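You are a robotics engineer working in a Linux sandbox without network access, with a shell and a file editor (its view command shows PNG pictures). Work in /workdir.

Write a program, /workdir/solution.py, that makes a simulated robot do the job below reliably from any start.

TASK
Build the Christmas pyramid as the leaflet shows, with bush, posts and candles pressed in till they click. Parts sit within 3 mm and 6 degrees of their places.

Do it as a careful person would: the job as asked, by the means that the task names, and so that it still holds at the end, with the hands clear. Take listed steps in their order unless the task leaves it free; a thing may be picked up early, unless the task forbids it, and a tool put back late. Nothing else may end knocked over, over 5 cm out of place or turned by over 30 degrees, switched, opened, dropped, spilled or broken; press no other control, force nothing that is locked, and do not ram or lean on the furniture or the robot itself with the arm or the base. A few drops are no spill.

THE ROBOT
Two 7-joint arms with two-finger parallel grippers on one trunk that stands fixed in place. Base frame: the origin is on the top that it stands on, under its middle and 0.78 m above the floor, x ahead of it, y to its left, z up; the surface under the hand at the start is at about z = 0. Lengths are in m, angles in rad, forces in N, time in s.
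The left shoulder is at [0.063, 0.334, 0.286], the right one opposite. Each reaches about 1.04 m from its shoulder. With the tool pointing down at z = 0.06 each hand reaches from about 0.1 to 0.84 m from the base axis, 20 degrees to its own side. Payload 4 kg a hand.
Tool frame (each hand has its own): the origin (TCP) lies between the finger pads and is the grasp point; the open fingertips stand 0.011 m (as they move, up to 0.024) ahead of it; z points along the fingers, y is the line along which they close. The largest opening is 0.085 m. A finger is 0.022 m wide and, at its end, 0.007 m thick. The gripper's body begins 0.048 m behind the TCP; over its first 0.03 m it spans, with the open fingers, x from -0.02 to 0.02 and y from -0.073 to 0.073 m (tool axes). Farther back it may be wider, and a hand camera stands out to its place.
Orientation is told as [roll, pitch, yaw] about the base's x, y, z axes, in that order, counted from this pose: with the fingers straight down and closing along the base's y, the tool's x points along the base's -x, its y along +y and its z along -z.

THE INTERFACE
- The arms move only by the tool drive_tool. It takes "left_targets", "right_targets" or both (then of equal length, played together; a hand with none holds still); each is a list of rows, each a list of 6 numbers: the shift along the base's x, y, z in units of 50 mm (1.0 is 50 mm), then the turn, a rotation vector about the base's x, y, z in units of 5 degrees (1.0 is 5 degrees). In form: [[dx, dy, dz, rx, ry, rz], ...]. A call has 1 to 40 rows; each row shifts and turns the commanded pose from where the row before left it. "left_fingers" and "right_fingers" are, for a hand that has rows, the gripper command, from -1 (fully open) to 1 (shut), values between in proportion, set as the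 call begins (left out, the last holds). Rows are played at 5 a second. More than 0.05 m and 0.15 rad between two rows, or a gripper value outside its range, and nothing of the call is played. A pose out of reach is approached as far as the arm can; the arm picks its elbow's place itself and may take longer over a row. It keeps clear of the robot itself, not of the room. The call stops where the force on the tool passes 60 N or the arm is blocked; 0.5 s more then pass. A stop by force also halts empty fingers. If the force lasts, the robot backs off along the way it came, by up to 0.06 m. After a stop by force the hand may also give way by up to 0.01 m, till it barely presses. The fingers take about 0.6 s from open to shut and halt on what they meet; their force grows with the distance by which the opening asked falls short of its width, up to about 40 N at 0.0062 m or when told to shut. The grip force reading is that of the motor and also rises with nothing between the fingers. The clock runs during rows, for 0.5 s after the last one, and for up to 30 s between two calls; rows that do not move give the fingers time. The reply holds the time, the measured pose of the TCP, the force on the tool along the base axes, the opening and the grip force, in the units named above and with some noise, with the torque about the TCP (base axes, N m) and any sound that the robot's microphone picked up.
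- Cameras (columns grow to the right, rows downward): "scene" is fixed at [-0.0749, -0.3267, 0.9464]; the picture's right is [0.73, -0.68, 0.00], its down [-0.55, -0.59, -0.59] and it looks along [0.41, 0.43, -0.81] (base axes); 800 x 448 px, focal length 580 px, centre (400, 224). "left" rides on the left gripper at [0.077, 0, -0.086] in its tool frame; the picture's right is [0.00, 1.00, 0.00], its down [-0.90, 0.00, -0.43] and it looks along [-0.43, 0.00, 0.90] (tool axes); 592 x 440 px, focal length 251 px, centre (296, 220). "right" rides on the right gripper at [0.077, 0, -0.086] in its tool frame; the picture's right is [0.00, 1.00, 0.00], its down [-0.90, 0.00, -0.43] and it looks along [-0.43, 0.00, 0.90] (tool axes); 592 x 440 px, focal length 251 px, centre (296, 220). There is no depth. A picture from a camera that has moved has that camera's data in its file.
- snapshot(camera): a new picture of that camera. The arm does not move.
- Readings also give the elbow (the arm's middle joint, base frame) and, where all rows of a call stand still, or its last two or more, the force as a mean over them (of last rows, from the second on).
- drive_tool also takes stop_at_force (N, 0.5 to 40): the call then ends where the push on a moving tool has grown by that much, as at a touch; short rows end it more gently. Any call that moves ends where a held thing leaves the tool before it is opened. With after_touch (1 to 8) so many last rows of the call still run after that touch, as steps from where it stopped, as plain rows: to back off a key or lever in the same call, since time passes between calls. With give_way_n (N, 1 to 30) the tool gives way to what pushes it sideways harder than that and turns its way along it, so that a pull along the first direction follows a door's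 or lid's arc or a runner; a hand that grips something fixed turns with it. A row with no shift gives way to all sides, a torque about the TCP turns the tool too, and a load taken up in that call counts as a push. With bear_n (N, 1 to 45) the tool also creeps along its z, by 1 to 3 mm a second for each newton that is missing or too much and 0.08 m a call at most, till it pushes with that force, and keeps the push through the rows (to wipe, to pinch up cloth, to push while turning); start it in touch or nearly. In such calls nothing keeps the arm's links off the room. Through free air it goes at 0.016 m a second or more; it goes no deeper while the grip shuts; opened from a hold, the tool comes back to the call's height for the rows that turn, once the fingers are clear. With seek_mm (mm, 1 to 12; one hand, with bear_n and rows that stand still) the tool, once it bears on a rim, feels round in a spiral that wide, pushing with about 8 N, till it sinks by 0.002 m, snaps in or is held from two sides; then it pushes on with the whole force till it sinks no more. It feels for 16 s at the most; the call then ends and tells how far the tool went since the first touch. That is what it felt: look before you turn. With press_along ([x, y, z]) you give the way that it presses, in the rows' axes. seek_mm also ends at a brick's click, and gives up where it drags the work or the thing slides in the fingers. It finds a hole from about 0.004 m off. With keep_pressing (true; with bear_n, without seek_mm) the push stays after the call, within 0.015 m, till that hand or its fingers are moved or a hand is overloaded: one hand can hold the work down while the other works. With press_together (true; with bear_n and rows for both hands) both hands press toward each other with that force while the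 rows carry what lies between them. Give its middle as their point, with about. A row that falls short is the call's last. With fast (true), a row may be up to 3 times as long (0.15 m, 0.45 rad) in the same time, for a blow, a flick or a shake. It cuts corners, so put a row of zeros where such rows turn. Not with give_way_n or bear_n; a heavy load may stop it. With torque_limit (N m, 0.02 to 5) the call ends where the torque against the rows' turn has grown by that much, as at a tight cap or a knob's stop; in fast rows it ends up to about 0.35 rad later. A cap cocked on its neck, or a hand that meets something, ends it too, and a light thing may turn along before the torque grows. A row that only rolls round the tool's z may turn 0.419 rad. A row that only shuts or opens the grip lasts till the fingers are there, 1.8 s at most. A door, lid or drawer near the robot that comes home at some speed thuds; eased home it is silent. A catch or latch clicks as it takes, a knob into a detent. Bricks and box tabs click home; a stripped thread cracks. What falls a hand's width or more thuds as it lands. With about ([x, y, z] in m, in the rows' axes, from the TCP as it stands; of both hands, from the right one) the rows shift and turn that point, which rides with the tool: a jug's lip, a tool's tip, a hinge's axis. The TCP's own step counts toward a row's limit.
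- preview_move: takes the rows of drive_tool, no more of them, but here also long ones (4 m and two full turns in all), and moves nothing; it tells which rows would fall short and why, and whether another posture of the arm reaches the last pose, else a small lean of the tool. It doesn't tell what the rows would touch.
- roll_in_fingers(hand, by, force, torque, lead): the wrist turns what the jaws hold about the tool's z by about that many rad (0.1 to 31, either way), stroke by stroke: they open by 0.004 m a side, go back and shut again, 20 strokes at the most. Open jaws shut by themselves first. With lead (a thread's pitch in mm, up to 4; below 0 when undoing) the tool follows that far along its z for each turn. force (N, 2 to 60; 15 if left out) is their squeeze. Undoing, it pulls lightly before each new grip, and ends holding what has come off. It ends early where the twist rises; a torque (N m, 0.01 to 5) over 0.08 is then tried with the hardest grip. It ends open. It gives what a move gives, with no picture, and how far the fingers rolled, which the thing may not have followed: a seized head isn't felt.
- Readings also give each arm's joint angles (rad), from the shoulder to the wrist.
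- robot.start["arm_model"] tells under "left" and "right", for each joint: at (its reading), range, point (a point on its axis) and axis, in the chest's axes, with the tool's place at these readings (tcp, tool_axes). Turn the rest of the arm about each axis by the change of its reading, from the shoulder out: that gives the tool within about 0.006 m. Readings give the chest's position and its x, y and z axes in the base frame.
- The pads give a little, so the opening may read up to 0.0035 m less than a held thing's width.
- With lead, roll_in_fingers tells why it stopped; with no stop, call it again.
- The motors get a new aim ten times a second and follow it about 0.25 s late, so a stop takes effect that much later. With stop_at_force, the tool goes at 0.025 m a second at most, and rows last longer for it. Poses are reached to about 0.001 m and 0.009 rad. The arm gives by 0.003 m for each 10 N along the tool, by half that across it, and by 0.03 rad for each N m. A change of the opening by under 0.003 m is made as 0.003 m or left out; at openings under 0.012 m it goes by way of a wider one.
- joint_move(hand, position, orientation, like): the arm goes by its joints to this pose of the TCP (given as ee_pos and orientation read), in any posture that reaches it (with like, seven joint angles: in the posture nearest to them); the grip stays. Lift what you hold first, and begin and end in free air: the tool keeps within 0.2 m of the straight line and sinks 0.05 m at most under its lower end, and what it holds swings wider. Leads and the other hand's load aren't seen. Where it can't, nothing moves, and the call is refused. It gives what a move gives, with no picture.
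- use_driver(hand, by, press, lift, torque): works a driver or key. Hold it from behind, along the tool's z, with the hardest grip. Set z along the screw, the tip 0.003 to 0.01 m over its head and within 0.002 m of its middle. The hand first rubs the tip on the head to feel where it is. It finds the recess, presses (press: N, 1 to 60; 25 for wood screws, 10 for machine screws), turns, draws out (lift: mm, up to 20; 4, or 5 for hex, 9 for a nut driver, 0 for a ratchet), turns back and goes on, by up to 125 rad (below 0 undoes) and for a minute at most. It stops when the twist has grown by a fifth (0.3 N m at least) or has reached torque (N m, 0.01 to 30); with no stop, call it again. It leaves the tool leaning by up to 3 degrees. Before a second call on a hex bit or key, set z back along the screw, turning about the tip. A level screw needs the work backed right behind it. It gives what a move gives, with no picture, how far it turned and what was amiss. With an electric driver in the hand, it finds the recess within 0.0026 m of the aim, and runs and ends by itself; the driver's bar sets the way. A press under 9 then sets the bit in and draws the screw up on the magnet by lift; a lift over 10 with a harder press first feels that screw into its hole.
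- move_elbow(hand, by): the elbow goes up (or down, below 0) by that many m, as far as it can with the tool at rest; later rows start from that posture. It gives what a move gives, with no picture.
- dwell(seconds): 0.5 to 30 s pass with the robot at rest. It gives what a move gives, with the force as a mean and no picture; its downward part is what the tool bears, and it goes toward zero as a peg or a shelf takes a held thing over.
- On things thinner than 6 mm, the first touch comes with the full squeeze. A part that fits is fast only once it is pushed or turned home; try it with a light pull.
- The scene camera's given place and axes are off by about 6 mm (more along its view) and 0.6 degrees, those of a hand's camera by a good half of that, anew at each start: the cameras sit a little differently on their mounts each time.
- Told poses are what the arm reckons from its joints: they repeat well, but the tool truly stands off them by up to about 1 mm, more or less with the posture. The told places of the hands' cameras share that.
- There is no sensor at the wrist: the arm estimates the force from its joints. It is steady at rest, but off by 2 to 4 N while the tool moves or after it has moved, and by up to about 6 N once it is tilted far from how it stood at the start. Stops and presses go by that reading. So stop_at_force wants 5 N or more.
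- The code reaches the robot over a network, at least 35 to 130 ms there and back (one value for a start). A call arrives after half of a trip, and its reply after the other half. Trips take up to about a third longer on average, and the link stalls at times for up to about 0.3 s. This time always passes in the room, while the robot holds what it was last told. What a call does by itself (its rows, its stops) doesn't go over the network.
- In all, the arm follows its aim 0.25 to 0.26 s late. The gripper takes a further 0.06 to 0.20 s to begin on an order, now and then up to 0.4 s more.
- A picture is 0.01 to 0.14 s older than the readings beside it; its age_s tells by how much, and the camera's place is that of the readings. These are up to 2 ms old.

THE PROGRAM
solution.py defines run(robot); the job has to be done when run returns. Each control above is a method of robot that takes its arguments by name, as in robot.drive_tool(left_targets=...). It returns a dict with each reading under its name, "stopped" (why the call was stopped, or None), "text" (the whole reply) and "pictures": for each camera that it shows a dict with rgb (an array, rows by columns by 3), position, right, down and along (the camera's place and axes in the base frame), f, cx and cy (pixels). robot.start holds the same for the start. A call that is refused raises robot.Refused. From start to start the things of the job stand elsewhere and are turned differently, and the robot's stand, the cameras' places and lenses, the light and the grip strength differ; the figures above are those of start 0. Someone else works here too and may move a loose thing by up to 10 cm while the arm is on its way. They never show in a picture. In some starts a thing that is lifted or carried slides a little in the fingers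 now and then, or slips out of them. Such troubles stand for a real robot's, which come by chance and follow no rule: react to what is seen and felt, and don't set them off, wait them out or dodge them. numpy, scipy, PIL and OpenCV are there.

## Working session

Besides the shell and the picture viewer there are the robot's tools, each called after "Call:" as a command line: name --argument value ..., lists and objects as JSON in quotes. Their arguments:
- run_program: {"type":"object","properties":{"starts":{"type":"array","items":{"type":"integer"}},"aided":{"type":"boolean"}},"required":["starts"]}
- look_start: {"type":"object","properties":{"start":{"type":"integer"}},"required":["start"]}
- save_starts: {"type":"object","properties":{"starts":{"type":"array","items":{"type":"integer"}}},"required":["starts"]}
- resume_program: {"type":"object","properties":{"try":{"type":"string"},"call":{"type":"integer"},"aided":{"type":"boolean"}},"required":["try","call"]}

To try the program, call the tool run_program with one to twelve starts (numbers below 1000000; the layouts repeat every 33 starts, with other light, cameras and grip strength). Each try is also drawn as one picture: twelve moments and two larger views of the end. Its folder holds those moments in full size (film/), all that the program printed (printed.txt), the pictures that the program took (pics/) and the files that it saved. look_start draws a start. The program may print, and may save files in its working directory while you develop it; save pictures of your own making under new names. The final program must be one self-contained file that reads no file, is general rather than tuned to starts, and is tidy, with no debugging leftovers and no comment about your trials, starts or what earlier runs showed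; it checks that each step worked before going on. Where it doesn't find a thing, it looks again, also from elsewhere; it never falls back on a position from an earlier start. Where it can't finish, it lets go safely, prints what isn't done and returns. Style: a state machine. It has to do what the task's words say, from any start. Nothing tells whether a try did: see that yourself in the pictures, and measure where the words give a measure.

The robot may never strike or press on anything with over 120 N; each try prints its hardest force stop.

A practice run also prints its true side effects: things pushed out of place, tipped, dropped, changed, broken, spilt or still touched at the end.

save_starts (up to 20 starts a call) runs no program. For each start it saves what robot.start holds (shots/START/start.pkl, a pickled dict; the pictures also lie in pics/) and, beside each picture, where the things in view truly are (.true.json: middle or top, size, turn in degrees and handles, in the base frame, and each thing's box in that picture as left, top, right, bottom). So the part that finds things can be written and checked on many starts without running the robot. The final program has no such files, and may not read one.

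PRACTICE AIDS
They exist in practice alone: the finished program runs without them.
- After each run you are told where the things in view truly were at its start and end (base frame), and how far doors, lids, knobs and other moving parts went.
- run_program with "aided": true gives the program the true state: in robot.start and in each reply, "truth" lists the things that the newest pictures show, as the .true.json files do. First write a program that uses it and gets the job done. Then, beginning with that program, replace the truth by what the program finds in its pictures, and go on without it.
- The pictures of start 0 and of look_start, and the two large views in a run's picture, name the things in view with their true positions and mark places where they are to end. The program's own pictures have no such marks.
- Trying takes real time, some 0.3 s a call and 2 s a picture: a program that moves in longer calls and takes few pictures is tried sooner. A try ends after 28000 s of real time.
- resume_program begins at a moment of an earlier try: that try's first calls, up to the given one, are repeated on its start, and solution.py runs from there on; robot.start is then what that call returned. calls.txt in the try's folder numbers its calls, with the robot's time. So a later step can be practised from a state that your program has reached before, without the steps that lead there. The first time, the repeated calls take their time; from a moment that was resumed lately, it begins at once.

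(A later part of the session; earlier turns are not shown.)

```bash
cd /workdir && cat src/65_world.py
```

```text
# ---------------------------------------------------------------- what stands where

SURE = 2    # after so many doubts a fitted part counts as missing


@dataclass(eq=False)
class Thing:
    kind: Kind
    place: np.ndarray
    parent: object = None       # the thing that it has been fitted to
    seat: int = None
    fast: bool = False          # it has been pressed home
    doubts: int = 0             # how often in a row it was looked for in its seat and not seen

    @property
    def doubted(self):
        return self.doubts >= SURE

    @property
    def body(self):
        return self.kind.shape, self.place

    @property
    def middle(self):
        return carry(self.place, self.kind.shape.middle)


def block(x0, x1, y0, y1, height):
    """A keep-out zone on the table; sizes in m."""
    return Shape([Prism("pad", np.array(rect(x0, x1, y0, y1)) / MM, -50, height / MM)], 200), pose()


def nearness(shape, place, bodies, far=0.025):
    """How near a shape comes to some bodies, up to `far`."""
    back, points = inverse(place), carry(place, shape.sparse)
    low, high = points.min(0) - far, points.max(0) + far
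    for (other, where), distance in zip(bodies, shape.distance(carry(back, middles(bodies)))):
        if distance - other.radius < far:
            skin = carry(where, other.skin)
            skin = skin[((skin > low) & (skin < high)).all(1)]
            if len(skin):
                far = min(far, shape.distance(carry(back, skin)).min())
    return far


class World:
    """The parts, and the zones that the hands keep out of."""

    def __init__(self, hands):
        self.hands, self.things, self.stands = hands, [], []
        self.mat = None
        self.zones = [block(-0.2, 1.0, -0.9, 0.9, 0.19), block(0.58, 1.0, -0.5, 0.5, 0.28)]

    def fence(self, leeway=0.0):
        """Sets the zones round the leaflet behind the mat and the clutter beside it, the latter drawn back by a leeway."""
        corners = carry(self.mat[1], self.mat[0].solids[0].outline)
        right, back = corners[:, 1].min() - leeway, corners[:, 0].max()
        leaflet = Shape([Prism("pad", [(0, -50), (300, -50), (300, 275), (150, 275), (0, 10)], -185, 185,
                               pose(rotation=np.array([X, Z, -Y]).T))], 200)
        self.zones = [(leaflet, pose((back, self.first(FOOT).place[1, 3], 0))),
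                      block(0.44, 0.9, right - 0.6, right - 0.025, 0.075), block(0.1, 0.9, right - 0.6, right - 0.13, 0.16),
                      block(0.1, 0.44, right - 0.6, right - 0.035, 0.055)]

    def all(self, kind):
        return [t for t in self.things if t.kind is kind]

    def first(self, kind):
        return next(iter(self.all(kind)), None)

    def fitted(self, kind):
        return [t for t in self.all(kind) if t.parent]

    def loose(self, kind):
        return [t for t in self.all(kind) if not t.parent]

    def missing(self, kind):
        return kind.count - sum(not t.doubted for t in self.all(kind))

    def bodies(self, *skipped):
        return [t.body for t in self.things if t not in skipped] + self.stands

    def add(self, kind, place):
        """Notes a loose part; if all of its kind were counted, it is one that has left its seat."""
        if len(self.all(kind)) == kind.count:
            self.remove(next(t for t in self.all(kind) if t.doubted))
        self.things.append(Thing(kind, place))

    def remove(self, thing):
        for child in [t for t in self.things if t.parent is thing]:
            self.remove(child)
        self.things.remove(thing)

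    def shift(self, thing, place):
        """Moves a thing together with all that has been fitted to it."""
        for child in self.things:
            if child.parent is thing:
                self.shift(child, place @ inverse(thing.place) @ child.place)
        thing.place = place

    def floor(self, point, kind):
        """The height of what a loose part would lie on."""
        if kind is FOOT:
            return MAT_TOP
        slab, place = self.mat
        if math.dist(point[:2], self.first(FOOT).place[:2, 3]) < 0.1:
            return FOOT_TOP
        return MAT_TOP if slab.distance(carry(inverse(place), [(point[0], point[1], 0)]))[0] < 0 else 0.0

    def height(self, shape, place):
        """How far a shape stays over the table and the mat."""
        points = carry(place, shape.sparse)
        if self.mat is None or points[:, 2].min() > 0.04:
            return points[:, 2].min()
        return min(points[:, 2].min(), self.mat[0].distance(carry(inverse(self.mat[1]), points)).min())

    def sunk(self, shape, place):
        """How deep a loose part would stand in the table, the mat or the foot."""
        foot, points = self.first(FOOT), carry(place, shape.sparse)
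        if foot and math.dist(carry(place, shape.middle)[:2], foot.place[:2, 3]) < 0.1:
            over = points[np.linalg.norm(level(points - foot.middle), axis=1) < 0.1]
            return max(-self.height(shape, place), FOOT_TOP - over[:, 2].min(initial=1.0))
        return -self.height(shape, place)

    def robot_room(self, shape, place, other_arm):
        """How near a shape comes to the trunk and to the links of the other arm."""
        links = [(0 * Z, 0.13 * Z, 0.075), (0.13 * Z, 0.9 * Z - 0.07 * X, 0.045), *other_arm,
                 *((level(hand.arm.shoulder), hand.arm.shoulder, 0.062) for hand in self.hands)]
        points = carry(place, shape.sparse)
        return min(segment_distance(points, a, b).min() - radius for a, b, radius in links)

    def zone_room(self, points):
        return np.min([zone.distance(carry(inverse(where), points)) for zone, where in self.zones], 0)

    def clearance(self, shape, place, other_arm, skipped=None):
        """How near a shape comes to the things and the zones; negative too where it touches the robot."""
        robot = self.robot_room(shape, place, other_arm)
        if robot < 0:
            return robot
        return min(nearness(shape, place, self.bodies(skipped)), self.zone_room(carry(place, shape.sparse)).min())

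    def forearm_room(self, hand, joints):
        elbow, wrist, _ = hand.arm.forward(joints)
        if min(elbow[2], wrist[2]) > 0.36:
            return math.inf
        spine = np.linspace(elbow, wrist, 12)
        return min(shape.distance(carry(inverse(where), spine)).min() for shape, where in self.zones + self.bodies()) - 0.06

    def room(self, hand, tool):
        """The least distance of a hand and its load, at this tool pose, from anything."""
        bodies, other_arm = [(hand.shape, tool)], hand.other.links(hand.other.joints)
        if hand.load:
            bodies.append((hand.load.kind.shape, tool @ hand.grip))
        return min(min(self.clearance(*body, other_arm, hand.load), self.height(*body)) for body in bodies)

    def passable(self, hand, start, goal, margin):
        """Whether a straight move keeps a margin, or at least the room that it starts with."""
        distance, angle = gap(start, goal)
        room = self.room(hand, start)
        margin, share = min(margin, room - 0.5 * MM), 0.0
        while share < 1 and room > margin:
            share = min(1.0, share + max(room, 8 * MM) / max(distance + 0.15 * angle, MM))
            room = self.room(hand, between(start, goal, share))
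        return room > margin

    def way_out(self, thing, aside=0 * Z):
        """How far a part has to go straight up to come clear of the things round it."""
        for rise in np.arange(0.02, 0.2, 0.005):
            if nearness(thing.kind.shape, shifted(thing.place, aside + rise * Z), self.bodies(thing)) > 4 * MM:
                return rise + 5 * MM
        return 0.025

    def way_aside(self, thing):
        """The least shift, a little up and then level, that draws a part out from under the fitted ones or the robot."""
        shape, others = thing.kind.shape, self.bodies(thing)
        roofs = [t.body for t in self.things if t.parent and t.kind in (TURNTABLE, BEAM, HUB, VANE)]

        def covered(shift, by_roofs, by_robot):
            places = (shifted(thing.place, shift + rise * Z) for rise in np.arange(0.01, 0.22, 0.005))
            return any(nearness(shape, place, roofs) < by_roofs or self.robot_room(shape, place, []) < by_robot for place in places)

        if not covered(0 * Z, 1.5 * MM, -6 * MM):
            return 0 * Z
        ways = list(itertools.product((0.008, 0.003, 0.013), circle(24)))
        for length in np.arange(0.005, 0.16, 0.005):
            ways = [(lift, way) for lift, way in ways if nearness(shape, shifted(thing.place, lift * Z + length * way), others) > -1 * MM]
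            for shift in (lift * Z + length * way for lift, way in ways):
                if not covered(shift, 6 * MM, 15 * MM):
                    return shift
        return 0 * Z


# ---------------------------------------------------------------- getting about

def clearings(world, hand, tool, joints, margin):
    """Ways from a pose to where the hand has room to swing: up; also out beside the shoulder and in far from it."""
    inward, corners, slope = unit(level(hand.arm.shoulder - tool[:3, 3])), [tool], None
    for rise in (0, 0.03, 0.03, 0.04, 0.05, 0.06, 0.07):
        if rise and corners[-1][2, 3] > 0.4:
            return
        for share in (-1, 0) if world.robot_room(hand.shape, corners[-1], []) < margin else (0, 1, 2.5):
            raised = shifted(corners[-1], rise * (Z + share * inward))
            posture = hand.arm.glide(joints, raised)
            if posture is not None and (not rise or world.passable(hand, corners[-1], raised, 1 * MM)):
                break
        else:
            return
        if rise:
            corners, slope, joints = (corners[:-1] if share == slope else corners) + [raised], share, posture
        if world.room(hand, raised) > margin:
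            yield corners, joints


def swingable(world, hand, first, last, margin):
    """Whether the straight way from one posture to another is clear and stays over the table."""
    way = max(abs(last - first).max(), 4 * gap(hand.arm.forward(first)[2], hand.arm.forward(last)[2])[0])
    path = [first + share * (last - first) for share in steps(way, 4 * margin)]
    tools = [hand.arm.forward(posture)[2] for posture in path]
    return (all(tool[0, 3] > 0 and abs(tool[1, 3]) < 0.85 and tool[2, 3] < 0.75 for tool in tools)
            and all(world.room(hand, tool) > margin for tool in tools[::3] + tools[1::3] + tools[2::3])
            and all(world.forearm_room(hand, posture) > 0.01 for posture in path))


def routes(world, hand, start, joints, goal, margin):
    """Clear ways between two tool poses: up as little as needed, across by the joints, and down."""
    posture, cost = hand.arm.best(goal)
    if cost == math.inf:
        return
    pairs = itertools.product(clearings(world, hand, start, joints, margin), clearings(world, hand, goal, posture, margin))
    for (up, first), (down, last) in sorted(pairs, key=lambda pair: sum(way[-1][2, 3] for way, _ in pair)):
        if swingable(world, hand, first, last, margin):
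            yield up[1:], down[::-1], last


def travel(world, hand, goal, margin=0.02):
    """Takes a hand to a tool pose; the way is planned anew if the arm takes another posture as it rises."""
    for _ in range(3):
        up, down, joints = next(routes(world, hand, hand.tool, hand.joints, goal, margin), ((), (), None))
        for tool in up:
            hand.move(tool)
        if up and not swingable(world, hand, hand.joints, joints, 0.8 * margin):
            continue
        if not down:
            break
        hand.move_joints(down[0], joints)
        for tool in down[1:]:
            hand.move(tool)
        return
    raise NoWay(f"the {hand.name} hand has no clear way")


def go(world, hand, goal):
    """Moves a hand straight to a pose close by; else it travels there, if need be by way of open air."""
    distance, angle = gap(hand.tool, goal)
    if (distance < 0.2 and angle < 0.3 and hand.arm.glide(hand.joints, goal) is not None
            and world.passable(hand, hand.tool, goal, 4 * MM)):
        hand.move(goal)
        return
    vias = [pose((x, y * hand.side, 0.38), tool_turn(math.pi + yaw * hand.side))
            for yaw in (0, -1.3, 1.3) for x, y in ((0.42, 0.2), (0.36, 0.48))]
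    refusals = 0
    for margin, via in itertools.product((0.02, 0.011), [None, *vias]):
        try:
            if via is not None:
                if not any(routes(world, hand, via, hand.arm.best(via)[0], goal, margin)):
                    continue
                log('detour', margin, tooleul(via))  #dev
                travel(world, hand, via, margin)
            travel(world, hand, goal, margin)
            return
        except NoWay as trouble:
            refusals += isinstance(trouble, Refusal)
            if refusals == 3:
                break
    raise NoWay(f"the {hand.name} hand has no clear way")


# ---------------------------------------------------------------- where to look from

def facing(point, rotation, distance):
    """The tool pose at which the camera has a point well in view."""
    return pose(point - rotation @ (LENS[:3, 3] + distance * unit((-0.17, 0, 1))), rotation)


def ring(world, hand, point, distance):
    """Tool poses that show a point from many sides."""
    heading, tools = math.pi + 0.5 * math.atan2(*(point - hand.arm.shoulder)[1::-1]), []
    for yaw, pitch, roll in ((70, 0, 0), (40, 18, 0), (20, 0, 25), (0, -12, 0), (-20, 0, -22), (-50, 15, 0), (-80, 0, 0)):
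        rotation = tool_turn(heading + hand.side * yaw * DEG, pitch * DEG, hand.side * roll * DEG)
        choices = (facing(point, rotation, distance + extra) for extra in (0, 0.04, 0.08))
        tools += itertools.islice((t for t in choices if hand.arm.best(t)[1] < 2 and world.room(hand, t) > 0.02), 1)
    return tools


def sees(hand, tool, points, blockers):
    """The share of the points that a hand's camera would have in plain view."""
    camera = tool @ LENS
    seen = carry(inverse(camera), points)
    plain = (abs(seen[:, 0]) < 1.0 * seen[:, 2]) & (abs(seen[:, 1]) < 0.78 * seen[:, 2])
    bodies = [(jaws_shape(half_mm(hand.opening)), tool), *blockers]
    if hand.load:
        bodies.append((hand.load.kind.shape, tool @ hand.grip))
    return (plain & in_sight(points, camera[:3, 3], bodies)).mean()


def viewpoints(world, hand, base, point, skipped, count):
    """Tool poses near a base pose that show a point from directions as different as may be."""
    points, blockers = point + 8 * MM * circle(6), world.bodies(hand.load, *skipped)
    like, choices = hand.arm.best(base)[0], []
    for rise, reach, way in itertools.product((0.02, 0.06, 0.11), (0.05, 0.09), circle(8)):
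        tool = shifted(base, rise * Z + reach * way)
        share = sees(hand, tool, points, blockers)
        if share > 0.6 and hand.arm.best(tool)[1] < math.inf and hand.arm.glide(like, tool) is not None and world.room(hand, tool) > 0.012:
            eye = carry(tool, LENS[:3, 3]) - point
            choices.append((tool, unit(eye), share - 2.5 * np.linalg.norm(eye)))
    chosen, directions = [], [unit(carry(base, LENS[:3, 3]) - point)] if count == 1 else []
    while choices and len(chosen) < count:
        tool, direction, _ = choices.pop(int(np.argmax(
            [merit + 1.5 * min([0.6] + [np.linalg.norm(look - d) for d in directions]) for _, look, merit in choices])))
        chosen.append(tool)
        directions.append(direction)
    return chosen


def slide_information(hand, eye, blockers):
    """How much the edges that an eye sees of a held part tell of its shift and turn between the pads."""
    tool, place = hand.tool, hand.held
    points, tangents, _, _ = hand.load.kind.shape.contour(carry(inverse(place), eye))
    seen = in_sight(carry(place, points), eye, blockers)
    points, tangents = carry(place, points[seen]), tangents[seen] @ place[:3, :3].T
    normals = np.cross(tangents, points - eye) / ((points - eye) ** 2).sum(1)[:, None]
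    rows = np.c_[normals @ tool[:3, (0, 2)], np.cross(points - tool[:3, 3], normals) @ tool[:3, 1] / 0.03]
    return rows.T @ rows


def arms_apart(links, others):
    return min(segment_distance(np.linspace(a, b, 8), c, d).min() - r - s for a, b, r in links for c, d, s in others)


def side_views(world, worker, tools):
    """Poses, best first, from which the other hand sees a held part and keeps clear of the worker at these tool poses."""
    helper, part = worker.other, worker.load
    point, things = (part.middle + part.place[:3, 3]) / 2, world.bodies(part)
    postures = [worker.joints] + [worker.arm.glide(worker.joints, tool) for tool in tools]
    sweep = [link for joints in postures if joints is not None for link in worker.links(joints)]
    jaws = jaws_shape(half_mm(worker.opening)), worker.tool
    known = slide_information(worker, carry(worker.tool, LENS[:3, 3]), [jaws]) + 10 * np.eye(3)
    rim, blockers = carry(world.first(FOOT).place, 0.105 * circle(12) + 0.02 * Z), [(worker.shape, worker.tool), *things]
    choices = []
    for yaw, pitch, spin in itertools.product(steps(16, 1) * 2 * math.pi, (45, 65), (0, -1, 1)):
        rotation = tool_turn(yaw, pitch * DEG) @ turn(Z * spin * math.pi / 2)
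        for distance in (0.23, 0.27, 0.32):
            tool = facing(point, rotation, distance)
            joints, cost = helper.arm.best(tool)
            if (cost < 3 and arms_apart(helper.links(joints), sweep) > 0.015 and world.room(helper, tool) > 0.021
                    and world.forearm_room(helper, joints) > 0.02):
                told = known + slide_information(worker, carry(tool, LENS[:3, 3]), blockers)
                merit = np.log(np.linalg.det(told)) + 2 * min(0.5, sees(helper, tool, rim, []))
                choices.append((merit - 0.3 * cost - 0.3 * abs(joints - helper.joints).max(), tool))
                break
    return [tool for _, tool in sorted(choices, key=lambda choice: -choice[0])]
```

```bash
cd /workdir && cat src/10_geometry.py src/20_arm.py src/40_parts.py src/45_gripper.py
```

```text
import enum
import functools
import heapq
import itertools
import math
import re
from dataclasses import dataclass, field, replace

import cv2
import numpy as np
from scipy import ndimage
from scipy.spatial.transform import Rotation

MM = 0.001
DEG = math.pi / 180
X, Y, Z = np.eye(3)
HANDS = ("left", "right")
DOWN = np.diag([-1.0, 1.0, -1.0])


# ---------------------------------------------------------------- rigid motions

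def unit(v):
    v = np.asarray(v, float)
    return v / np.maximum(np.linalg.norm(v, axis=-1, keepdims=True), 1e-12)


def wrap(angle, period=2 * math.pi):
    return (angle + period / 2) % period - period / 2


def turn(vector):
    """Rotation matrix of a rotation vector."""
    return cv2.Rodrigues(np.asarray(vector, float).reshape(3, 1))[0]


def rotvec(matrix):
    return Rotation.from_matrix(matrix[:3, :3]).as_rotvec()


def pose(position=(0, 0, 0), rotation=None):
    out = np.eye(4)
    out[:3, 3] = position
    if rotation is not None:
        out[:3, :3] = rotation
    return out


def inverse(t):
    return pose(-t[:3, :3].T @ t[:3, 3], t[:3, :3].T)


def carry(t, points):
    return np.asarray(points) @ t[:3, :3].T + t[:3, 3]


def shifted(t, by):
    return pose(t[:3, 3] + by, t[:3, :3])


def difference(a, b):
    """The shift and the rotation vector that take one pose to another."""
    return np.r_[b[:3, 3] - a[:3, 3], rotvec(b[:3, :3] @ a[:3, :3].T)]


def nudge(place, step, pivot):
    """A pose moved by a shift and by a turn about a point."""
    rotation = turn(step[3:])
    return pose(pivot + step[:3] + rotation @ (place[:3, 3] - pivot), rotation @ place[:3, :3])


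def between(a, b, share):
    return nudge(a, share * difference(a, b), a[:3, 3])


def gap(a, b):
    """Distance and angle from one pose to another."""
    cosine = (np.trace(b[:3, :3] @ a[:3, :3].T) - 1) / 2
    return float(np.linalg.norm(b[:3, 3] - a[:3, 3])), math.acos(min(1.0, max(-1.0, cosine)))


def swing(a, b):
    """The least rotation that takes direction a to direction b."""
    axis = np.cross(a, b)
    if np.linalg.norm(axis) < 1e-9:
        axis = 1e-12 * np.cross(a, X if abs(a[0]) < 0.9 else Y)
    return turn(axis / np.linalg.norm(axis) * math.atan2(np.linalg.norm(axis), np.dot(a, b)))


def yaw_of(t):
    return math.atan2(t[1, 0] - t[0, 1], t[0, 0] + t[1, 1])


def roll_pitch_yaw(r):
    return [math.atan2(r[2, 1], r[2, 2]), math.atan2(-r[2, 0], math.hypot(r[0, 0], r[1, 0])), math.atan2(r[1, 0], r[0, 0])]


def lean_of(t):
    return math.acos(min(1.0, max(-1.0, t[2, 2])))


def level(vector):
    return vector * np.array([1.0, 1.0, 0.0])


def spun_like(place, other):
    """A pose turned about its own z so as to come as near as it can to another's orientation."""
    return pose(place[:3, 3], swing(other[:3, 2], place[:3, 2]) @ other[:3, :3])


def segment_distance(points, a, b):
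    share = np.clip((points - a) @ (b - a) / max((b - a) @ (b - a), 1e-12), 0, 1)
    return np.linalg.norm(points - a - np.outer(share, b - a), axis=1)


def tool_turn(yaw=0.0, pitch=0.0, roll=0.0):
    """Tool orientation; a positive pitch lifts the camera's side."""
    return turn(Z * yaw) @ turn(Y * pitch) @ turn(X * roll) @ DOWN


# ---------------------------------------------------------------- arm kinematics

def spin_z(a):
    c, s, zero = np.cos(a), np.sin(a), np.zeros_like(a)
    return np.stack([c, -s, zero, s, c, zero, zero, zero, zero + 1], -1).reshape(*np.shape(a), 3, 3)


def spin_y(a):
    c, s, zero = np.cos(a), np.sin(a), np.zeros_like(a)
    return np.stack([c, zero, s, zero, zero + 1, zero, -s, zero, c], -1).reshape(*np.shape(a), 3, 3)


class Kinematics:
    """An arm with a ball shoulder, an elbow and a ball wrist, sized from the robot's arm model."""

    SWIVELS = np.linspace(-1.2, 1.2, 13)

    def __init__(self, model, chest):
        now, points, axes = np.eye(4), [], []
        for at, point, axis in zip(model["at"], model["point"], model["axis"]):
            points.append(carry(now, point))
            axes.append(now[:3, :3] @ axis)
            back = turn(-at * unit(axis))
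            now = now @ pose(point - back @ point, back)
        tcp = carry(now, model["tcp"])
        self.sign = np.sign([a[1] + a[2] for a in axes])
        self.shoulder = np.array([points[0][0], points[0][1], points[1][2]]) + chest
        self.upper = points[3][2] - points[1][2]
        self.fore = points[5][2] - points[3][2]
        self.hand = tcp[2] - points[5][2]
        self.rest = now[:3, :3] @ np.array(model["tool_axes"]).T
        self.low, self.high = np.array(model["range"]).T

    def chain(self, joints):
        """A point on each joint's axis, the axes, and the tool pose."""
        rotation, point, points, axes = np.eye(3), self.shoulder, [], []
        for angle, axis, length in zip(joints * self.sign, itertools.cycle((Z, Y)), (0, self.upper, 0, self.fore, 0, self.hand, 0)):
            points.append(point)
            axes.append(rotation @ axis)
            rotation = rotation @ turn(angle * axis)
            point = point + length * rotation[:, 2]
        return np.array(points), np.array(axes) * self.sign[:, None], pose(point, rotation @ self.rest)

    def forward(self, joints):
        """Elbow, wrist and tool pose at these joint angles."""
        points, _, tool = self.chain(joints)
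        return points[3], points[5], tool

    def postures(self, tool, swivels=SWIVELS):
        """Joint angles that reach a tool pose, and their costs: infinite at the limits and with a straight wrist."""
        wrist = tool[:3, 3] - self.hand * tool[:3, 2]
        line = wrist - self.shoulder
        span = np.linalg.norm(line)
        bend = (span ** 2 - self.upper ** 2 - self.fore ** 2) / (2 * self.upper * self.fore)
        if abs(bend) > 0.97:
            return np.zeros((1, 7)), np.array([np.inf])
        line = line / span
        rise = math.acos((self.upper ** 2 + span ** 2 - self.fore ** 2) / (2 * self.upper * span))
        up = unit(Z - line * line[2])
        swivel, back = np.tile(swivels, 2), np.repeat([1.0, -1.0], len(swivels))
        upper = math.cos(rise) * line + math.sin(rise) * (
            np.outer(np.cos(swivel), up) + np.outer(np.sin(swivel), np.cross(line, up)))
        q1 = np.arctan2(back * upper[:, 1], back * upper[:, 0])
        q2 = back * np.arccos(upper[:, 2])
        r = spin_z(q1) @ spin_y(q2)
        fore = np.einsum("nji,nj->ni", r, wrist - self.shoulder - self.upper * upper)
        q3 = np.arctan2(fore[:, 1], fore[:, 0])
        q4 = np.full_like(q1, math.acos(bend))
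        r = (r @ spin_z(q3) @ spin_y(q4)).transpose(0, 2, 1) @ tool[:3, :3] @ self.rest.T
        q5 = np.arctan2(r[:, 1, 2], r[:, 0, 2])
        q6 = np.arccos(np.clip(r[:, 2, 2], -1, 1))
        q7 = np.arctan2(r[:, 2, 1], -r[:, 2, 0])
        q = np.stack([q1, q2, q3, q4, q5, q6, q7], 1) * self.sign
        room = np.minimum(q - self.low, self.high - q)
        room[:, 3] *= 3
        cost = (swivel ** 2 + 0.15 * q3 ** 2 + 0.1 * q5 ** 2 + 6 * np.maximum(0, 1 - q4) ** 2
                + 8 * (np.maximum(0, 0.5 - room) ** 2).sum(1) + 12 * np.maximum(0, 0.6 - q6) ** 2)
        return q, np.where((room.min(1) > 0.12) & (q6 > 0.25), cost, np.inf)

    def best(self, tool):
        q, cost = self.postures(tool)
        return q[cost.argmin()], float(cost.min())

    def leeway(self, joints):
        """How far a posture keeps from the joints' limits and from a straight elbow or wrist."""
        straight = (joints * self.sign)[[3, 5]].min() - 0.25
        return min(straight, (joints - self.low).min() - 0.04, (self.high - joints).min() - 0.04)

    def glide(self, joints, *tools):
        """The posture in which straight moves through tool poses end; None if the arm cannot follow them."""
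        least = min(0.0, self.leeway(joints) - 0.02)
        points, axes, now = self.chain(joints)
        for tool in tools:
            distance, angle = gap(now, tool)
            for left in (*range(math.ceil(distance / 0.03 + angle / 0.15), 0, -1), 1):
                jacobian = np.c_[np.cross(axes, now[:3, 3] - points), axes].T
                joints = joints + jacobian.T @ np.linalg.solve(jacobian @ jacobian.T + 1e-5 * np.eye(6), difference(now, tool) / left)
                if self.leeway(joints) < least:
                    return None
                points, axes, now = self.chain(joints)
        return joints

# ---------------------------------------------------------------- the kit (sizes in mm, origin under the middle)

MAT_TOP, FOOT_TOP = 9 * MM, 29 * MM
POST_SOCKETS = [(0, 68), (0, -68)]
CANDLE_CUPS = [(69.4, 54.2), (69.4, -54.2), (-69.4, 54.2), (-69.4, -54.2)]
SPRUCE_RINGS = [tuple(36 * c[:2]) for c in circle(3)]
VANE_SOCKETS = [pose(20 * MM * c, turn(Z * k * 60 * DEG)) for k, c in enumerate(circle(6))]
BLADE_FRAME = pose((0, 0, 19.3 * MM), turn(X * 30 * DEG))
BLADE = [(29.8, 11.2), (88, 21.2), (93.7, 19.7), (98, 15.7), (100, 10.5)]


def end_for_end(length):
    return pose(length * MM * Z, turn(X * math.pi))


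@dataclass(eq=False)
class Kind:
    name: str
    shape: Shape
    count: int
    folds: int                  # turns about z that look alike; 0 for a round thing
    rests: tuple = ((0, 0),)    # roll and pitch in degrees at which it can lie on a level top
    spares: tuple = ((0, 0),)   # those at which it is set down to be gripped anew
    tips: tuple = ()            # those from which it falls the right way up
    flip: np.ndarray = None     # the half turn after which it looks much the same

    def turns(self, round_steps=24):
        count = self.folds or round_steps
        return [pose(rotation=turn(Z * k * 2 * math.pi / count)) for k in range(count)]


FOOT = Kind("foot", Shape(
    [Round("brass", 0, 5.7, 110, rims=(False, True)), Round("dark", 5.7, 20, 108, 105, rims=(False, True)),
     Round("dark", 20, 28, 14.5, bore=10.1)]
    + [Round("wood", 20, 30, 11.6, bore=4.9, at=at) for at in POST_SOCKETS]
    + [Round("brass", 20, 31, 9.6, bore=6.9, at=at) for at in CANDLE_CUPS]
    + [Round("brass", 20, 22, 11.5, 16.5, at=at, rims=(False, True)) for at in CANDLE_CUPS], 2.5, "dark"), 1, 2)
BUSH = Kind("bush", Shape([Round("brass", 0, 3, 9.9, rims=(True, False)),
                           Round("brass", 3, 23, 9.9, bore=3.8, rims=(False, True))], 1.5),
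            1, 0, rests=((0, 0), (0, 90)), spares=((0, 0), (0, 90)), tips=((0, 20),), flip=end_for_end(23))
SPINDLE = Kind("spindle", Shape([Round("steel", 0, 152.5, 3.65), Round("steel", 22, 25, 9),
                                 Round("steel", 152.5, 176, 2.4)], 1.5),
               1, 0, rests=((0, 0), (0, 92.5)), spares=((0, 92.5),))
TURNTABLE = Kind("turntable", Shape(
    [Round("white", 0, 6, 52), Round("wood", 6, 28, 10, bore=3.9)]
    + [Round("wood", 6, 12, 12.5, bore=9.2, at=at) for at in SPRUCE_RINGS], 2, "white"), 1, 3)
SPRUCE = Kind("spruce", Shape([Round("dark", 0, 13, 8.4), Round("green", 13, 26, 12.6, 8.3),
                               Round("green", 26, 39, 11.2, 5.6), Round("green", 39, 58, 8.3, 0.6)], 1.5),
              3, 0, rests=((0, 0), (0, 97)), spares=((0, 0), (0, 97)))
POST = Kind("post", Shape(
    [Round("wood", 0, 10, 4.6), Round("wood", 10, 12.8, 8.35, rims=(True, False)), Round("red", 12.8, 16.3, 8.6)]
    + turned("wood", [(16.3, 8.35), (23.5, 6.5), (31, 8.2), (50, 7.4), (92, 7.4), (111.5, 8.1), (117, 6.5), (124.9, 8.35)])
    + [Round("red", 124.9, 128.4, 8.6), Round("wood", 128.4, 131.6, 8.35, rims=(False, True)),
       Round("wood", 131.6, 147, 3.2)]),
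    2, 0, rests=((0, 0), (0, 90)), spares=((0, 90),), flip=end_for_end(141.2))
BEAM = Kind("beam", Shape([Prism("dark", rect(-85, 85, -13, 13), 0, 11)]
                          + [Round("dark", 10, 11, r, at=(x, 0), rims=(False, True))
                             for x, r in ((-68, 3.8), (0, 4.5), (68, 3.8))]),
            1, 2, rests=((0, 0), (0, 9)))
CANDLE = Kind("candle", Shape([Round("red", 0, 62.5, 6.8, rims=(True, False)),
                               Round("red", 62.5, 70, 6.8, 2, rims=(False, False))], 1.5),
              4, 0, rests=((0, 0), (0, 90)), spares=((0, 0), (0, 90)), flip=end_for_end(68))
HUB = Kind("hub", Shape(
    [Round("red", 0, 6, 29), Round("red", 6, 36, 8.6, bore=3.0)]
    + [Prism("red", rect(-7.4, 7.4, -6.4, 6.4), 6, 18, frame, rect(-5.3, 5.3, -4.25, 4.25)) for frame in VANE_SOCKETS],
    1.5), 1, 6, rests=((0, 0), (0, 92), (0, 137)), tips=((0, 25), (0, 45)))
VANE = Kind("vane", Shape(
    [Prism("wood", rect(-5, 5, -3.9, 3.9), 0, 13), Prism("wood", rect(-5, 35.7, -3.95, 3.95), 13, 24.1),
     Prism("wood", [(x, -y) for x, y in BLADE] + BLADE[::-1], -0.7, 0.7, BLADE_FRAME)],
    1.5), 6, 1, rests=((0, 2.5), (-32, 11), (-50, 4), (-68, 0), (-87, -8), (94, -8), (150, 0)), spares=((-32, 11),),
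    tips=((-15, 60), (-15, -60), (-15, 76)), flip=BLADE_FRAME @ end_for_end(0) @ inverse(BLADE_FRAME))
VANE_HOLDER = Kind("vane holder", Shape([Prism("wood", rect(-8.2, 8.2, -7.4, 7.4), 0, 12, None, rect(-5.2, 5.2, -4.2, 4.2))],
                                        1.5), 6, 2)
STANDS = {kind: Shape([Round("wood", 0, height, radius)])
          for kind, height, radius in ((SPINDLE, 16, 12), (POST, 9, 12), (CANDLE, 7, 11.6))}


@functools.cache
def stood(kind):
    """A slim part together with the stand that it comes in."""
    return Kind(kind.name, Shape(kind.shape.solids + STANDS[kind].solids, 2, kind.shape.main_paint), kind.count, 0)

# ---------------------------------------------------------------- the hand (tool frame)

LENS = pose((0.0768, 0.0, -0.0858), np.array([[0, -0.9026, -0.4305], [1, 0, 0], [0, -0.4305, 0.9026]]))
WIDEST = 0.085
SIDEWAYS = pose(rotation=np.array([Y, Z, X]).T)


def fingertip(opening):
    """How far the fingertips stand ahead of the TCP."""
    return math.sqrt(0.0565 ** 2 - (opening / 2 - 0.005) ** 2) - 0.0322


def bar(a, b, radius):
    """The outline of a link between two pivots."""
    along = unit(np.subtract(b, a)) * radius
    side = np.array([-along[1], along[0]])
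    corners = [(-1, -0.5), (-0.5, -1), (0.5, -1), (1, -0.5), (1, 0.5), (0.5, 1), (-0.5, 1), (-1, 0.5)]
    return [(b if u > 0 else a) + u * along + v * side for u, v in corners]


@functools.cache
def hand_solids(half):
    """The fingers, the body and the camera, with the pads `half` mm from the middle."""
    tip = fingertip(2 * half * MM) / MM
    bend = math.acos((half - 5) / 56.5) - math.acos(37.5 / 56.5) - 0.13
    crank = (30.6 + 31.8 * math.cos(bend), -83.1 + 31.8 * math.sin(bend))
    outer, inner = (half + 25.7, tip - 51), (half + 7.8, tip - 44.6)
    fingers = []
    for frame in (SIDEWAYS, pose(rotation=turn(Z * math.pi)) @ SIDEWAYS):
        fingers += [Prism("pad", rect(half, half + 7.5, tip - 38, tip), -11, 11, frame),
                    Prism("pad", [(half + 7, tip - 48), outer, (half + 12, tip - 24), (half + 7, tip - 18)], -8, 8, frame),
                    Prism("pad", bar(crank, outer, 7), -13.5, 13.5, frame),
                    Prism("pad", bar((12.7, -76.6), inner, 6), -19.5, 19.5, frame)]
    body = [Prism("pad", rect(-20, 20, -38, 38), -80, -62), Prism("pad", rect(-31, 31, -40, 40), -100, -78),
            Round("pad", -145, -100, 40), Round("pad", -240, -145, 44), Round("pad", -350, -240, 60)]
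    camera = [Prism("pad", rect(-22, 22, -16, 16), -27, 3, LENS), Prism("pad", rect(30, 70, -10, 10), -125, -100),
              Prism("pad", rect(-58, -25, -20, 20), -118, -74), Prism("pad", rect(25, 75, -49, 49), -168, -133)]
    return fingers, body, camera


@functools.cache
def hand_shape(half):
    return Shape(sum(hand_solids(half), []), 8)


def half_mm(opening):
    return round(min(opening, WIDEST) / (2 * MM))


@functools.cache
def jaws_shape(half):
    """The part of the hand that its own camera sees."""
    fingers, body, _ = hand_solids(half)
    return Shape(fingers + body[:2], 8)
```

```bash
cd /workdir && cat src/60_hand.py src/50_vision.py src/55_calibrate.py
```

```text
# ---------------------------------------------------------------- the arms

GIVE = 0.44 * MM    # by which an arm yields to each newton


class Failed(Exception):
    """Something did not go as planned; the state machine takes it from there."""


class NoWay(Failed):
    """A hand cannot get to a pose."""


class Refusal(NoWay):
    """The robot has refused a call."""


class Link:
    """The robot, with its newest readings."""

    def __init__(self, robot):
        self.robot, self.readings = robot, dict(robot.start)
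        self.clicked = self.thudded = False

    def call(self, control, **arguments):
        try:
            reply = getattr(self.robot, control)(**arguments)
        except self.robot.Refused as refusal:
            raise Refusal(f"{control} was refused: {refusal}") from refusal
        self.readings.update(reply)
        heard = str(reply.get("heard"))
        self.thudded |= "thud" in heard
        for sound in re.findall(r"snap|click|pop", heard):
            self.clicked = sound != "pop"
        return reply


class Hand:
    """One arm with its gripper, its camera and the part that it holds."""

    def __init__(self, link, name):
        self.link, self.name, self.side = link, name, 1 if name == "left" else -1
        self.arm = Kinematics(link.readings["arm_model"][name], np.array(link.readings["chest position"]))
        self.mount = Mount()
        self.other = self.load = None
        self.grip = self.girth = None   # the load's pose in the tool's frame, and its width between the pads
        self.parking = pose((0.30, 0.63 * self.side, 0.33), tool_turn(math.pi + 0.5 * self.side))
        self.parked_links = self.links(self.arm.best(self.parking)[0])

    def reading(self, key):
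        return np.array(self.link.readings[f"{self.name}_{key}"], float)

    @property
    def tool(self):
        return pose(self.reading("ee_pos"), Rotation.from_euler("xyz", self.reading("orientation")).as_matrix() @ DOWN)

    @property
    def joints(self):
        return self.reading("joint angles")

    @property
    def opening(self):
        return float(self.reading("grip_width"))

    @property
    def shape(self):
        return hand_shape(half_mm(self.opening))

    @property
    def held(self):
        """The pose of the part in the fingers."""
        return self.tool @ self.grip

    @property
    def has_lost_load(self):
        return self.load is not None and self.opening < 2 * MM

    def links(self, joints):
        """The arm and the hand as ample capsules: two ends and a radius each."""
        elbow, wrist, tool = self.arm.forward(joints)
        return [(self.arm.shoulder, elbow, 0.08), (elbow, wrist, 0.08), (wrist, carry(tool, -0.06 * Z), 0.1)]

    def call(self, control, **arguments):
        reply = self.link.call(control, **arguments)
        if self.load:
            self.load.place = self.held
            if reply.get("stopped"):
                self.link.call("dwell", seconds=1.0)
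            if self.has_lost_load:
                raise Failed(f"the {self.load.kind.name} slipped out")
            if self.opening < self.girth - 3 * MM:
                self.grip, self.girth = self.sagged_grip(), self.opening
                self.load.place = self.held
                raise Failed(f"the {self.load.kind.name} has slid in the fingers")
        return reply

    def sagged_grip(self):
        """The grip once the load has slid down to where it is as thin as the opening."""
        down, tip = unit(-self.tool[2, :3] * (1, 0, 1)), fingertip(self.opening)
        for way in np.arange(0, 0.08, 2 * MM):
            x, y, z = (carry(self.grip, self.load.kind.shape.skin) + way * down).T
            pinched = y[(abs(x) < 11 * MM) & (tip - 38 * MM < z) & (z < tip)]
            if len(pinched) and np.ptp(pinched) < self.opening + 2 * MM:
                return shifted(self.grip, way * down)
        return self.grip

    def drive(self, moves, **options):
        """Plays moves of a shift and a turn each, one in a row, and lets the arm settle."""
        rows = np.array([*moves, np.zeros(6)]) / np.repeat([0.05, 5 * DEG], 3)
        return self.call("drive_tool", **{f"{self.name}_targets": rows.tolist()}, **options)

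    def step(self, shift, spin=(0, 0, 0), speed=0.12, **options):
        """Shifts and turns the tool in a straight line."""
        count = max(np.linalg.norm(shift) / (0.2 * speed), np.linalg.norm(spin) / 0.1)
        count = min(39, max(1, math.ceil(count)))
        return self.drive([np.r_[shift, spin] / count] * count, **options)

    def move(self, goal, speed=0.12, **options):
        for _ in range(2):
            stopped = self.step(*np.split(difference(self.tool, goal), 2), speed, **options)["stopped"]
            if stopped or gap(self.tool, goal)[0] < 1.5 * MM:
                break
        self.expect(goal)

    def follow(self, tools):
        """Passes through tool poses that lie close together."""
        self.drive([difference(a, b) for a, b in itertools.pairwise([self.tool, *tools])], stop_at_force=12)
        self.expect(tools[-1])

    def sink(self, direction, way, force=4.0):
        """Feels forward in short strides until a force builds up or a click sounds, and leaves no push behind."""
        start, idle, clicked = self.tool[:3, 3], self.reading("wrist_force"), self.link.clicked
        asked = lag = 0.0
        while asked < way - 0.1 * MM and lag < force * GIVE and self.link.clicked == clicked:
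            stride = min(4.5 * MM, way - asked)
            if self.step(stride * direction, speed=0.025)["stopped"]:
                raise Failed(f"the {self.name} hand was stopped")
            asked += stride
            lag = asked - (self.tool[:3, 3] - start) @ direction
            log('    sink', asked * 1000, 'lag', lag * 1000, self.reading('wrist_force') - idle, detail=True)  #dev
            if (idle - self.reading("wrist_force")) @ direction > force + 4:
                break
        if lag > 1.2 * MM:
            self.step(-(lag - 0.3 * MM) * direction, speed=0.05)

    def move_joints(self, goal, joints, splits=3):
        """Goes straight from joint angles to joint angles; a swing that is too wide for one call is halved."""
        path = np.array([self.arm.forward(posture)[2][:3, 3] for posture in np.linspace(self.joints, joints, 9)])
        ends = path[[0, -1]]
        try:
            if segment_distance(path, *ends).max() > 0.17 or path[:, 2].min() < ends[:, 2].min() - 0.04:
                raise Refusal("the swing is too wide")
            self.call("joint_move", hand=self.name, position=goal[:3, 3].tolist(), like=joints.tolist(),
                      orientation=roll_pitch_yaw(goal[:3, :3] @ DOWN))
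        except Refusal:
            if not splits:
                raise
            middle = (self.joints + joints) / 2
            self.move_joints(self.arm.forward(middle)[2], middle, splits - 1)
            self.move_joints(goal, joints, splits - 1)
        self.expect(goal)

    def expect(self, goal):
        distance, angle = gap(self.tool, goal)
        if distance > 4 * MM or angle > 2.5 * DEG:
            raise NoWay(f"the {self.name} hand ended {distance / MM:.0f} mm and {angle / DEG:.0f} degrees short")

    def shut(self):
        for _ in range(2):
            if not self.drive([np.zeros(6)] * 2, **{f"{self.name}_fingers": 1.0})["stopped"]:
                return
        raise Failed(f"the {self.name} fingers were stopped")

    def open(self, opening):
        for _ in range(2):
            self.drive([np.zeros(6)] * 2, **{f"{self.name}_fingers": float(np.clip(1 - 2 * opening / WIDEST, -1, 1))})
            if abs(self.opening - opening) < 3.5 * MM:
                return
        raise Failed(f"the {self.name} fingers are blocked")

    def look(self):
        picture = self.call("snapshot", camera=self.name)["pictures"][self.name]
        loads = [hand.load.body for hand in (self, self.other) if hand.load]
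        return View(picture, self.mount, self.opening, [*loads, (self.other.shape, self.other.tool)])

# ---------------------------------------------------------------- pictures

def sample(image, points):
    """The image's values at an array of (column, row) places, interpolated."""
    flat = np.ascontiguousarray(points, np.float32).reshape(len(points), -1, 2)
    values = cv2.remap(image, flat, None, cv2.INTER_LINEAR, borderMode=cv2.BORDER_REPLICATE)
    return values.reshape(*points.shape[:-1], *image.shape[2:])


# Ranges of log(red / green), log(green / blue) and log(brightness) for each paint.
PAINTS = {
    "mat": ((-0.10, 0.02), (0.15, 0.27), (3.3, 5.2)),
    "dark": ((0.27, 0.55), (0.12, 0.42), (3.0, 4.8)),
    "wood": ((0.17, 0.32), (0.32, 0.50), (4.2, 5.6)),
    "white": ((0.0, 0.18), (0.02, 0.20), (4.9, 5.6)),
    "steel": ((0.05, 0.22), (0.0, 0.30), (3.5, 5.6)),
    "brass": ((0.0, 0.36), (0.62, 2.0), (2.8, 5.6)),
    "green": ((-0.9, -0.28), (0.3, 0.8), (2.8, 4.8)),
    "red": ((0.62, 2.5), (0.0, 0.5), (2.8, 5.2)),
}
FOOT_TONE = (0.365, 0.27)
HEADINGS = 8


def tones(rgb):
    level = np.log(rgb + np.float32(4))
    return np.stack([level[..., 0] - level[..., 1], level[..., 1] - level[..., 2],
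                     np.log(rgb.mean(-1, dtype=np.float32) + 4)], -1)


def in_sight(points, eye, bodies):
    """Which of the points no body hides from an eye."""
    seen = np.ones(len(points), bool)
    if len(points) and len(bodies):
        middle = points.mean(0)
        reach = np.linalg.norm(points - middle, axis=1).max()
        for (shape, place), aside in zip(bodies, segment_distance(middles(bodies), eye, middle)):
            if aside < shape.radius + reach:
                back = inverse(place)
                seen[seen] = ~shape.hides(carry(back, points[seen]), carry(back, eye))
    return seen


class Mount:
    """Where a hand's camera truly sits relative to its told place, and its colour cast."""

    def __init__(self):
        self.error = np.eye(4)
        self.cast = np.zeros(3, np.float32)
        self.known = False


class View:
    """One picture of a hand's camera; `passing` are the bodies that stood about only while it was taken."""

    TINTS = np.array([[1 / 3, 1 / 3, 1 / 3], [1.3, -1.3, 0], [0.6, 0.6, -1.2]], np.float32)

    def __init__(self, picture, mount, opening, passing=()):
        self.rgb, self.mount, self.passing = np.asarray(picture["rgb"]), mount, passing
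        u, _, vt = np.linalg.svd(np.array([picture["right"], picture["down"], picture["along"]]).T)
        self.told = pose(picture["position"], u @ vt)
        self.focal, self.centre = picture["f"], np.array([picture["cx"], picture["cy"]]) - 0.5
        self.tints = (32 * cv2.GaussianBlur(self.rgb.astype(np.float32), (0, 0), 0.6) @ self.TINTS.T).astype(np.int16)
        self.free = self.clear_of_hand(opening)

    @property
    def camera(self):
        return self.told @ self.mount.error

    def clear_of_hand(self, opening):
        mask = 1 - self.silhouette(jaws_shape(half_mm(opening)), self.told @ inverse(LENS))
        mask[[0, -1]] = mask[:, [0, -1]] = 0
        return cv2.erode(mask, np.ones((5, 5), np.uint8))

    def silhouette(self, shape, place):
        mask = np.zeros(self.rgb.shape[:2], np.uint8)
        for hull in shape.hulls:
            seen = carry(inverse(self.camera) @ place, hull)
            seen = seen[seen[:, 2] > 0.01]
            if len(seen):
                pixels = (self.centre + self.focal * seen[:, :2] / seen[:, 2:]).round().astype(np.int32)
                cv2.fillConvexPoly(mask, cv2.convexHull(pixels), 1)
        return mask

    def project(self, points):
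        seen = carry(inverse(self.camera), points)
        depth = seen[..., 2:]
        return np.where(depth > 0.01, self.centre + self.focal * seen[..., :2] / np.maximum(depth, 0.01), -9.0)

    def lookup(self, image, pixels):
        """The nearest values of an image; its border stands for all that lies outside."""
        columns = np.clip(pixels[..., 0] + 0.5, 0, image.shape[1] - 1).astype(np.intp)
        rows = np.clip(pixels[..., 1] + 0.5, 0, image.shape[0] - 1).astype(np.intp)
        return image[rows, columns]

    def shows(self, points):
        return self.lookup(self.free, self.project(points)) > 0

    def likeness(self, paint, rgb):
        """How well colours agree with a paint, from 0 to 1."""
        low, high = np.array(PAINTS[paint], np.float32).T
        tone = tones(rgb) - self.mount.cast
        off = np.maximum(0, np.maximum(low - tone, tone - high)) / np.float32([0.04, 0.05, 0.15])
        return np.exp(-0.5 * (off ** 2).sum(-1))

    def paint_at(self, paint, points):
        """How well the colours at some points in the room agree with a paint."""
        return self.likeness(paint, self.lookup(self.rgb, self.project(points)))

    def evidence(self, paint):
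        """For each heading, a half-size map of how near an edge of that heading lies beside this paint."""
        tints = self.tints / np.float32(32)
        dx, dy = (cv2.Sobel(tints, -1, *order, scale=1 / 8) for order in ((1, 0), (0, 1)))
        xx, xy, yy = (cv2.blur(np.einsum("ijk,ijk->ij", a, b), (3, 3)) for a, b in ((dx, dx), (dx, dy), (dy, dy)))
        power = np.hypot(xx - yy, 2 * xy) * 100 / np.maximum(tints[..., 0], 25)
        painted = self.likeness(paint, cv2.blur(self.rgb, (2, 2)))
        strength = power / (power + 4.0 ** 2) * (0.15 + 0.85 * cv2.dilate(painted, np.ones((5, 5))))
        heading, maps = np.arctan2(2 * xy, xx - yy), []
        for k in range(HEADINGS):
            level = strength * np.maximum(0, np.cos(heading - k * 2 * math.pi / HEADINGS)) ** 2
            level = cv2.GaussianBlur(cv2.dilate(level, np.ones((3, 3))), (0, 0), 1.0)
            maps.append(np.where(self.free > 0, level, 0.35)[::2, ::2])
        maps = np.pad(np.array(maps)[:, 1:-1, 1:-1], ((0, 0), (1, 1), (1, 1)), constant_values=0.35)
        return (255 * maps).astype(np.uint8)

    def contour(self, shape, place, others=()):
        """The part of a shape's contour that this picture shows, in the shape's own frame."""
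        eye = self.camera[:3, 3]
        rows = shape.contour(carry(inverse(place), eye))
        points = carry(place, rows[0])
        keep = self.shows(points)
        keep[keep] = in_sight(points[keep], eye, [*others, *(body for body in self.passing if body[0] is not shape)])
        return [r[keep] for r in rows]

    def across(self, points, tangents):
        """Pixels of edge points, the edges' normals in the picture, and the pixels that a metre of edge covers."""
        pixels = self.project(points)
        along = (self.project(points + 1e-4 * tangents) - pixels) / 1e-4
        length = np.linalg.norm(along, axis=1)
        return pixels, np.c_[along[:, 1], -along[:, 0]] / np.maximum(length, 1e-9)[:, None], length

    def edges_near(self, pixels, normals, reach):
        """Offsets and strengths (0 to 1) of the picture's edges along each normal."""
        offsets = np.arange(-reach - 1.5, reach + 1.6, 0.5)
        line = pixels[:, None] + offsets[:, None] * normals[:, None]
        side = np.c_[-normals[:, 1], normals[:, 0]][:, None]
        before, level, after = (sample(self.tints, line + k * side) / np.float32(32) for k in (-1, 0, 1))
        level = (before + level + after) / 3
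        scale = np.sqrt(np.maximum(level[:, 1:-1, 0], 25) / 100)
        change = np.linalg.norm(level[:, 2:] - level[:, :-2], axis=2) / scale
        sideways = np.linalg.norm(after - before, axis=2)[:, 1:-1] / (2 * scale)
        low, top, high = change[:, :-2], change[:, 1:-1], change[:, 2:]
        peak = (top > low) & (top >= high) & (sideways[:, 1:-1] < 0.6 * top)
        exact = offsets[2:-2] + 0.25 * (high - low) / np.maximum(2 * top - low - high, 1e-6)
        return exact, np.where(peak, top ** 2 / (top ** 2 + 5.0 ** 2), 0)

    def match(self, points, tangents, slack):
        """For each edge point: its offset from the likeliest edge, a weight, and the offset's gradient in space."""
        pixels, normals, length = self.across(points, tangents)
        camera = self.camera
        seen = carry(inverse(camera), points)
        slack *= float(np.clip(0.11 / np.median(seen[:, 2]), 1, 2.5))
        offsets, strengths = self.edges_near(pixels, normals, math.ceil(2.5 * slack))
        likely = strengths * np.exp(-0.5 * (np.minimum(abs(offsets), 50) / slack) ** 2)
        rows, best = np.arange(len(points)), likely.argmax(1)
        gradient = self.focal / seen[:, 2:] * np.c_[normals, -(normals * seen[:, :2]).sum(1) / seen[:, 2]]
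        share = np.minimum(1, length * MM)
        return np.clip(offsets[rows, best], -50, 50), likely[rows, best], share, gradient @ camera[:3, :3].T


@dataclass
class Fit:
    place: np.ndarray
    score: float
    count: float


def best_fit(fits):
    return max(fits, key=lambda fit: fit.score)


def refine(shape, start, views, spread, others=(), slacks=(3, 2.5, 2, 1.5, 1.2, 1, 0.8, 0.8), axes=None, pivot=None):
    """Fits a shape's pose to the edges in the views.

    spread: how far the pose may be from the start, as three shifts and three turns along `axes`.
    """
    pivot = shape.middle if pivot is None else pivot
    frame = np.kron(np.eye(2), np.eye(3) if axes is None else axes)
    prior = frame @ np.diag(1 / np.asarray(spread, float) ** 2) @ frame.T
    place, score, count = start, 0.0, 0.0
    for index, slack in enumerate(slacks):
        if index % 3 == 0:
            contours = [v.contour(shape, place, others) for v in views]
        centre = carry(place, pivot)
        off = np.r_[centre - carry(start, pivot), rotvec(place @ inverse(start))]
        normal, right, score, count = prior.copy(), -prior @ off, 0.0, 0.0
        for view, (points, tangents, _, _) in zip(views, contours):
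            if len(points) < 6:
                continue
            points = carry(place, points)
            offset, likely, share, gradient = view.match(points, tangents @ place[:3, :3].T, slack)
            rows = np.c_[gradient, np.cross(points - centre, gradient)]
            weight = likely * share / max(1.0, share.sum() / 150)
            normal += rows.T @ (rows * weight[:, None])
            right += rows.T @ (offset * weight)
            score, count = score + likely @ share, count + share.sum()
        place = nudge(place, np.linalg.solve(normal, right), centre)
    return Fit(place, score / max(count, 10.0), count)


def calibrate(mount, views, shape, start):
    """Fits a camera's mount together with the pose of a thing on the mat that it saw from several sides."""
    place, size = start, 12 + 6 * len(views)
    start = pose((*start[:2, 3], MAT_TOP), turn(Z * yaw_of(start)))
    spread = np.r_[[6 * MM] * 3, [0.6 * DEG] * 3, 20 * MM, 20 * MM, 0.4 * MM, 0.2 * DEG, 0.2 * DEG, 10 * DEG,
                   np.tile([0.3 * MM] * 3 + [0.0005] * 3, len(views))]
    sway = np.zeros((len(views), 6))
    for slack in (7, 6, 5, 4, 4, 3, 3, 2, 2, 1.5, 1.5, 1, 1, 1, 0.8, 0.8, 0.8):
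        off = np.r_[mount.error[:3, 3], rotvec(mount.error), place[:3, 3] - start[:3, 3],
                    rotvec(place @ inverse(start)), sway.ravel()]
        normal, right = np.diag(1 / spread ** 2), -off / spread ** 2
        for i, view in enumerate(views):
            seen = nudge(place, sway[i], place[:3, 3])
            points, tangents, _, _ = view.contour(shape, seen)
            points, camera = carry(seen, points), view.camera
            offset, likely, share, gradient = view.match(points, tangents @ seen[:3, :3].T, slack)
            rows = np.zeros((len(points), size))
            rows[:, :3] = -gradient @ camera[:3, :3]
            rows[:, 3:6] = -np.cross(points - camera[:3, 3], gradient) @ camera[:3, :3]
            rows[:, 6:12] = rows[:, 12 + 6 * i:18 + 6 * i] = np.c_[gradient, np.cross(points - place[:3, 3], gradient)]
            normal += rows.T @ (rows * (likely * share)[:, None])
            right += rows.T @ (offset * likely * share)
        step = np.linalg.solve(normal, right)
        mount.error = mount.error @ pose(step[:3], turn(step[3:6]))
        place, sway = nudge(place, step[6:12], place[:3, 3]), sway + step[12:].reshape(-1, 6)
    return place
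```

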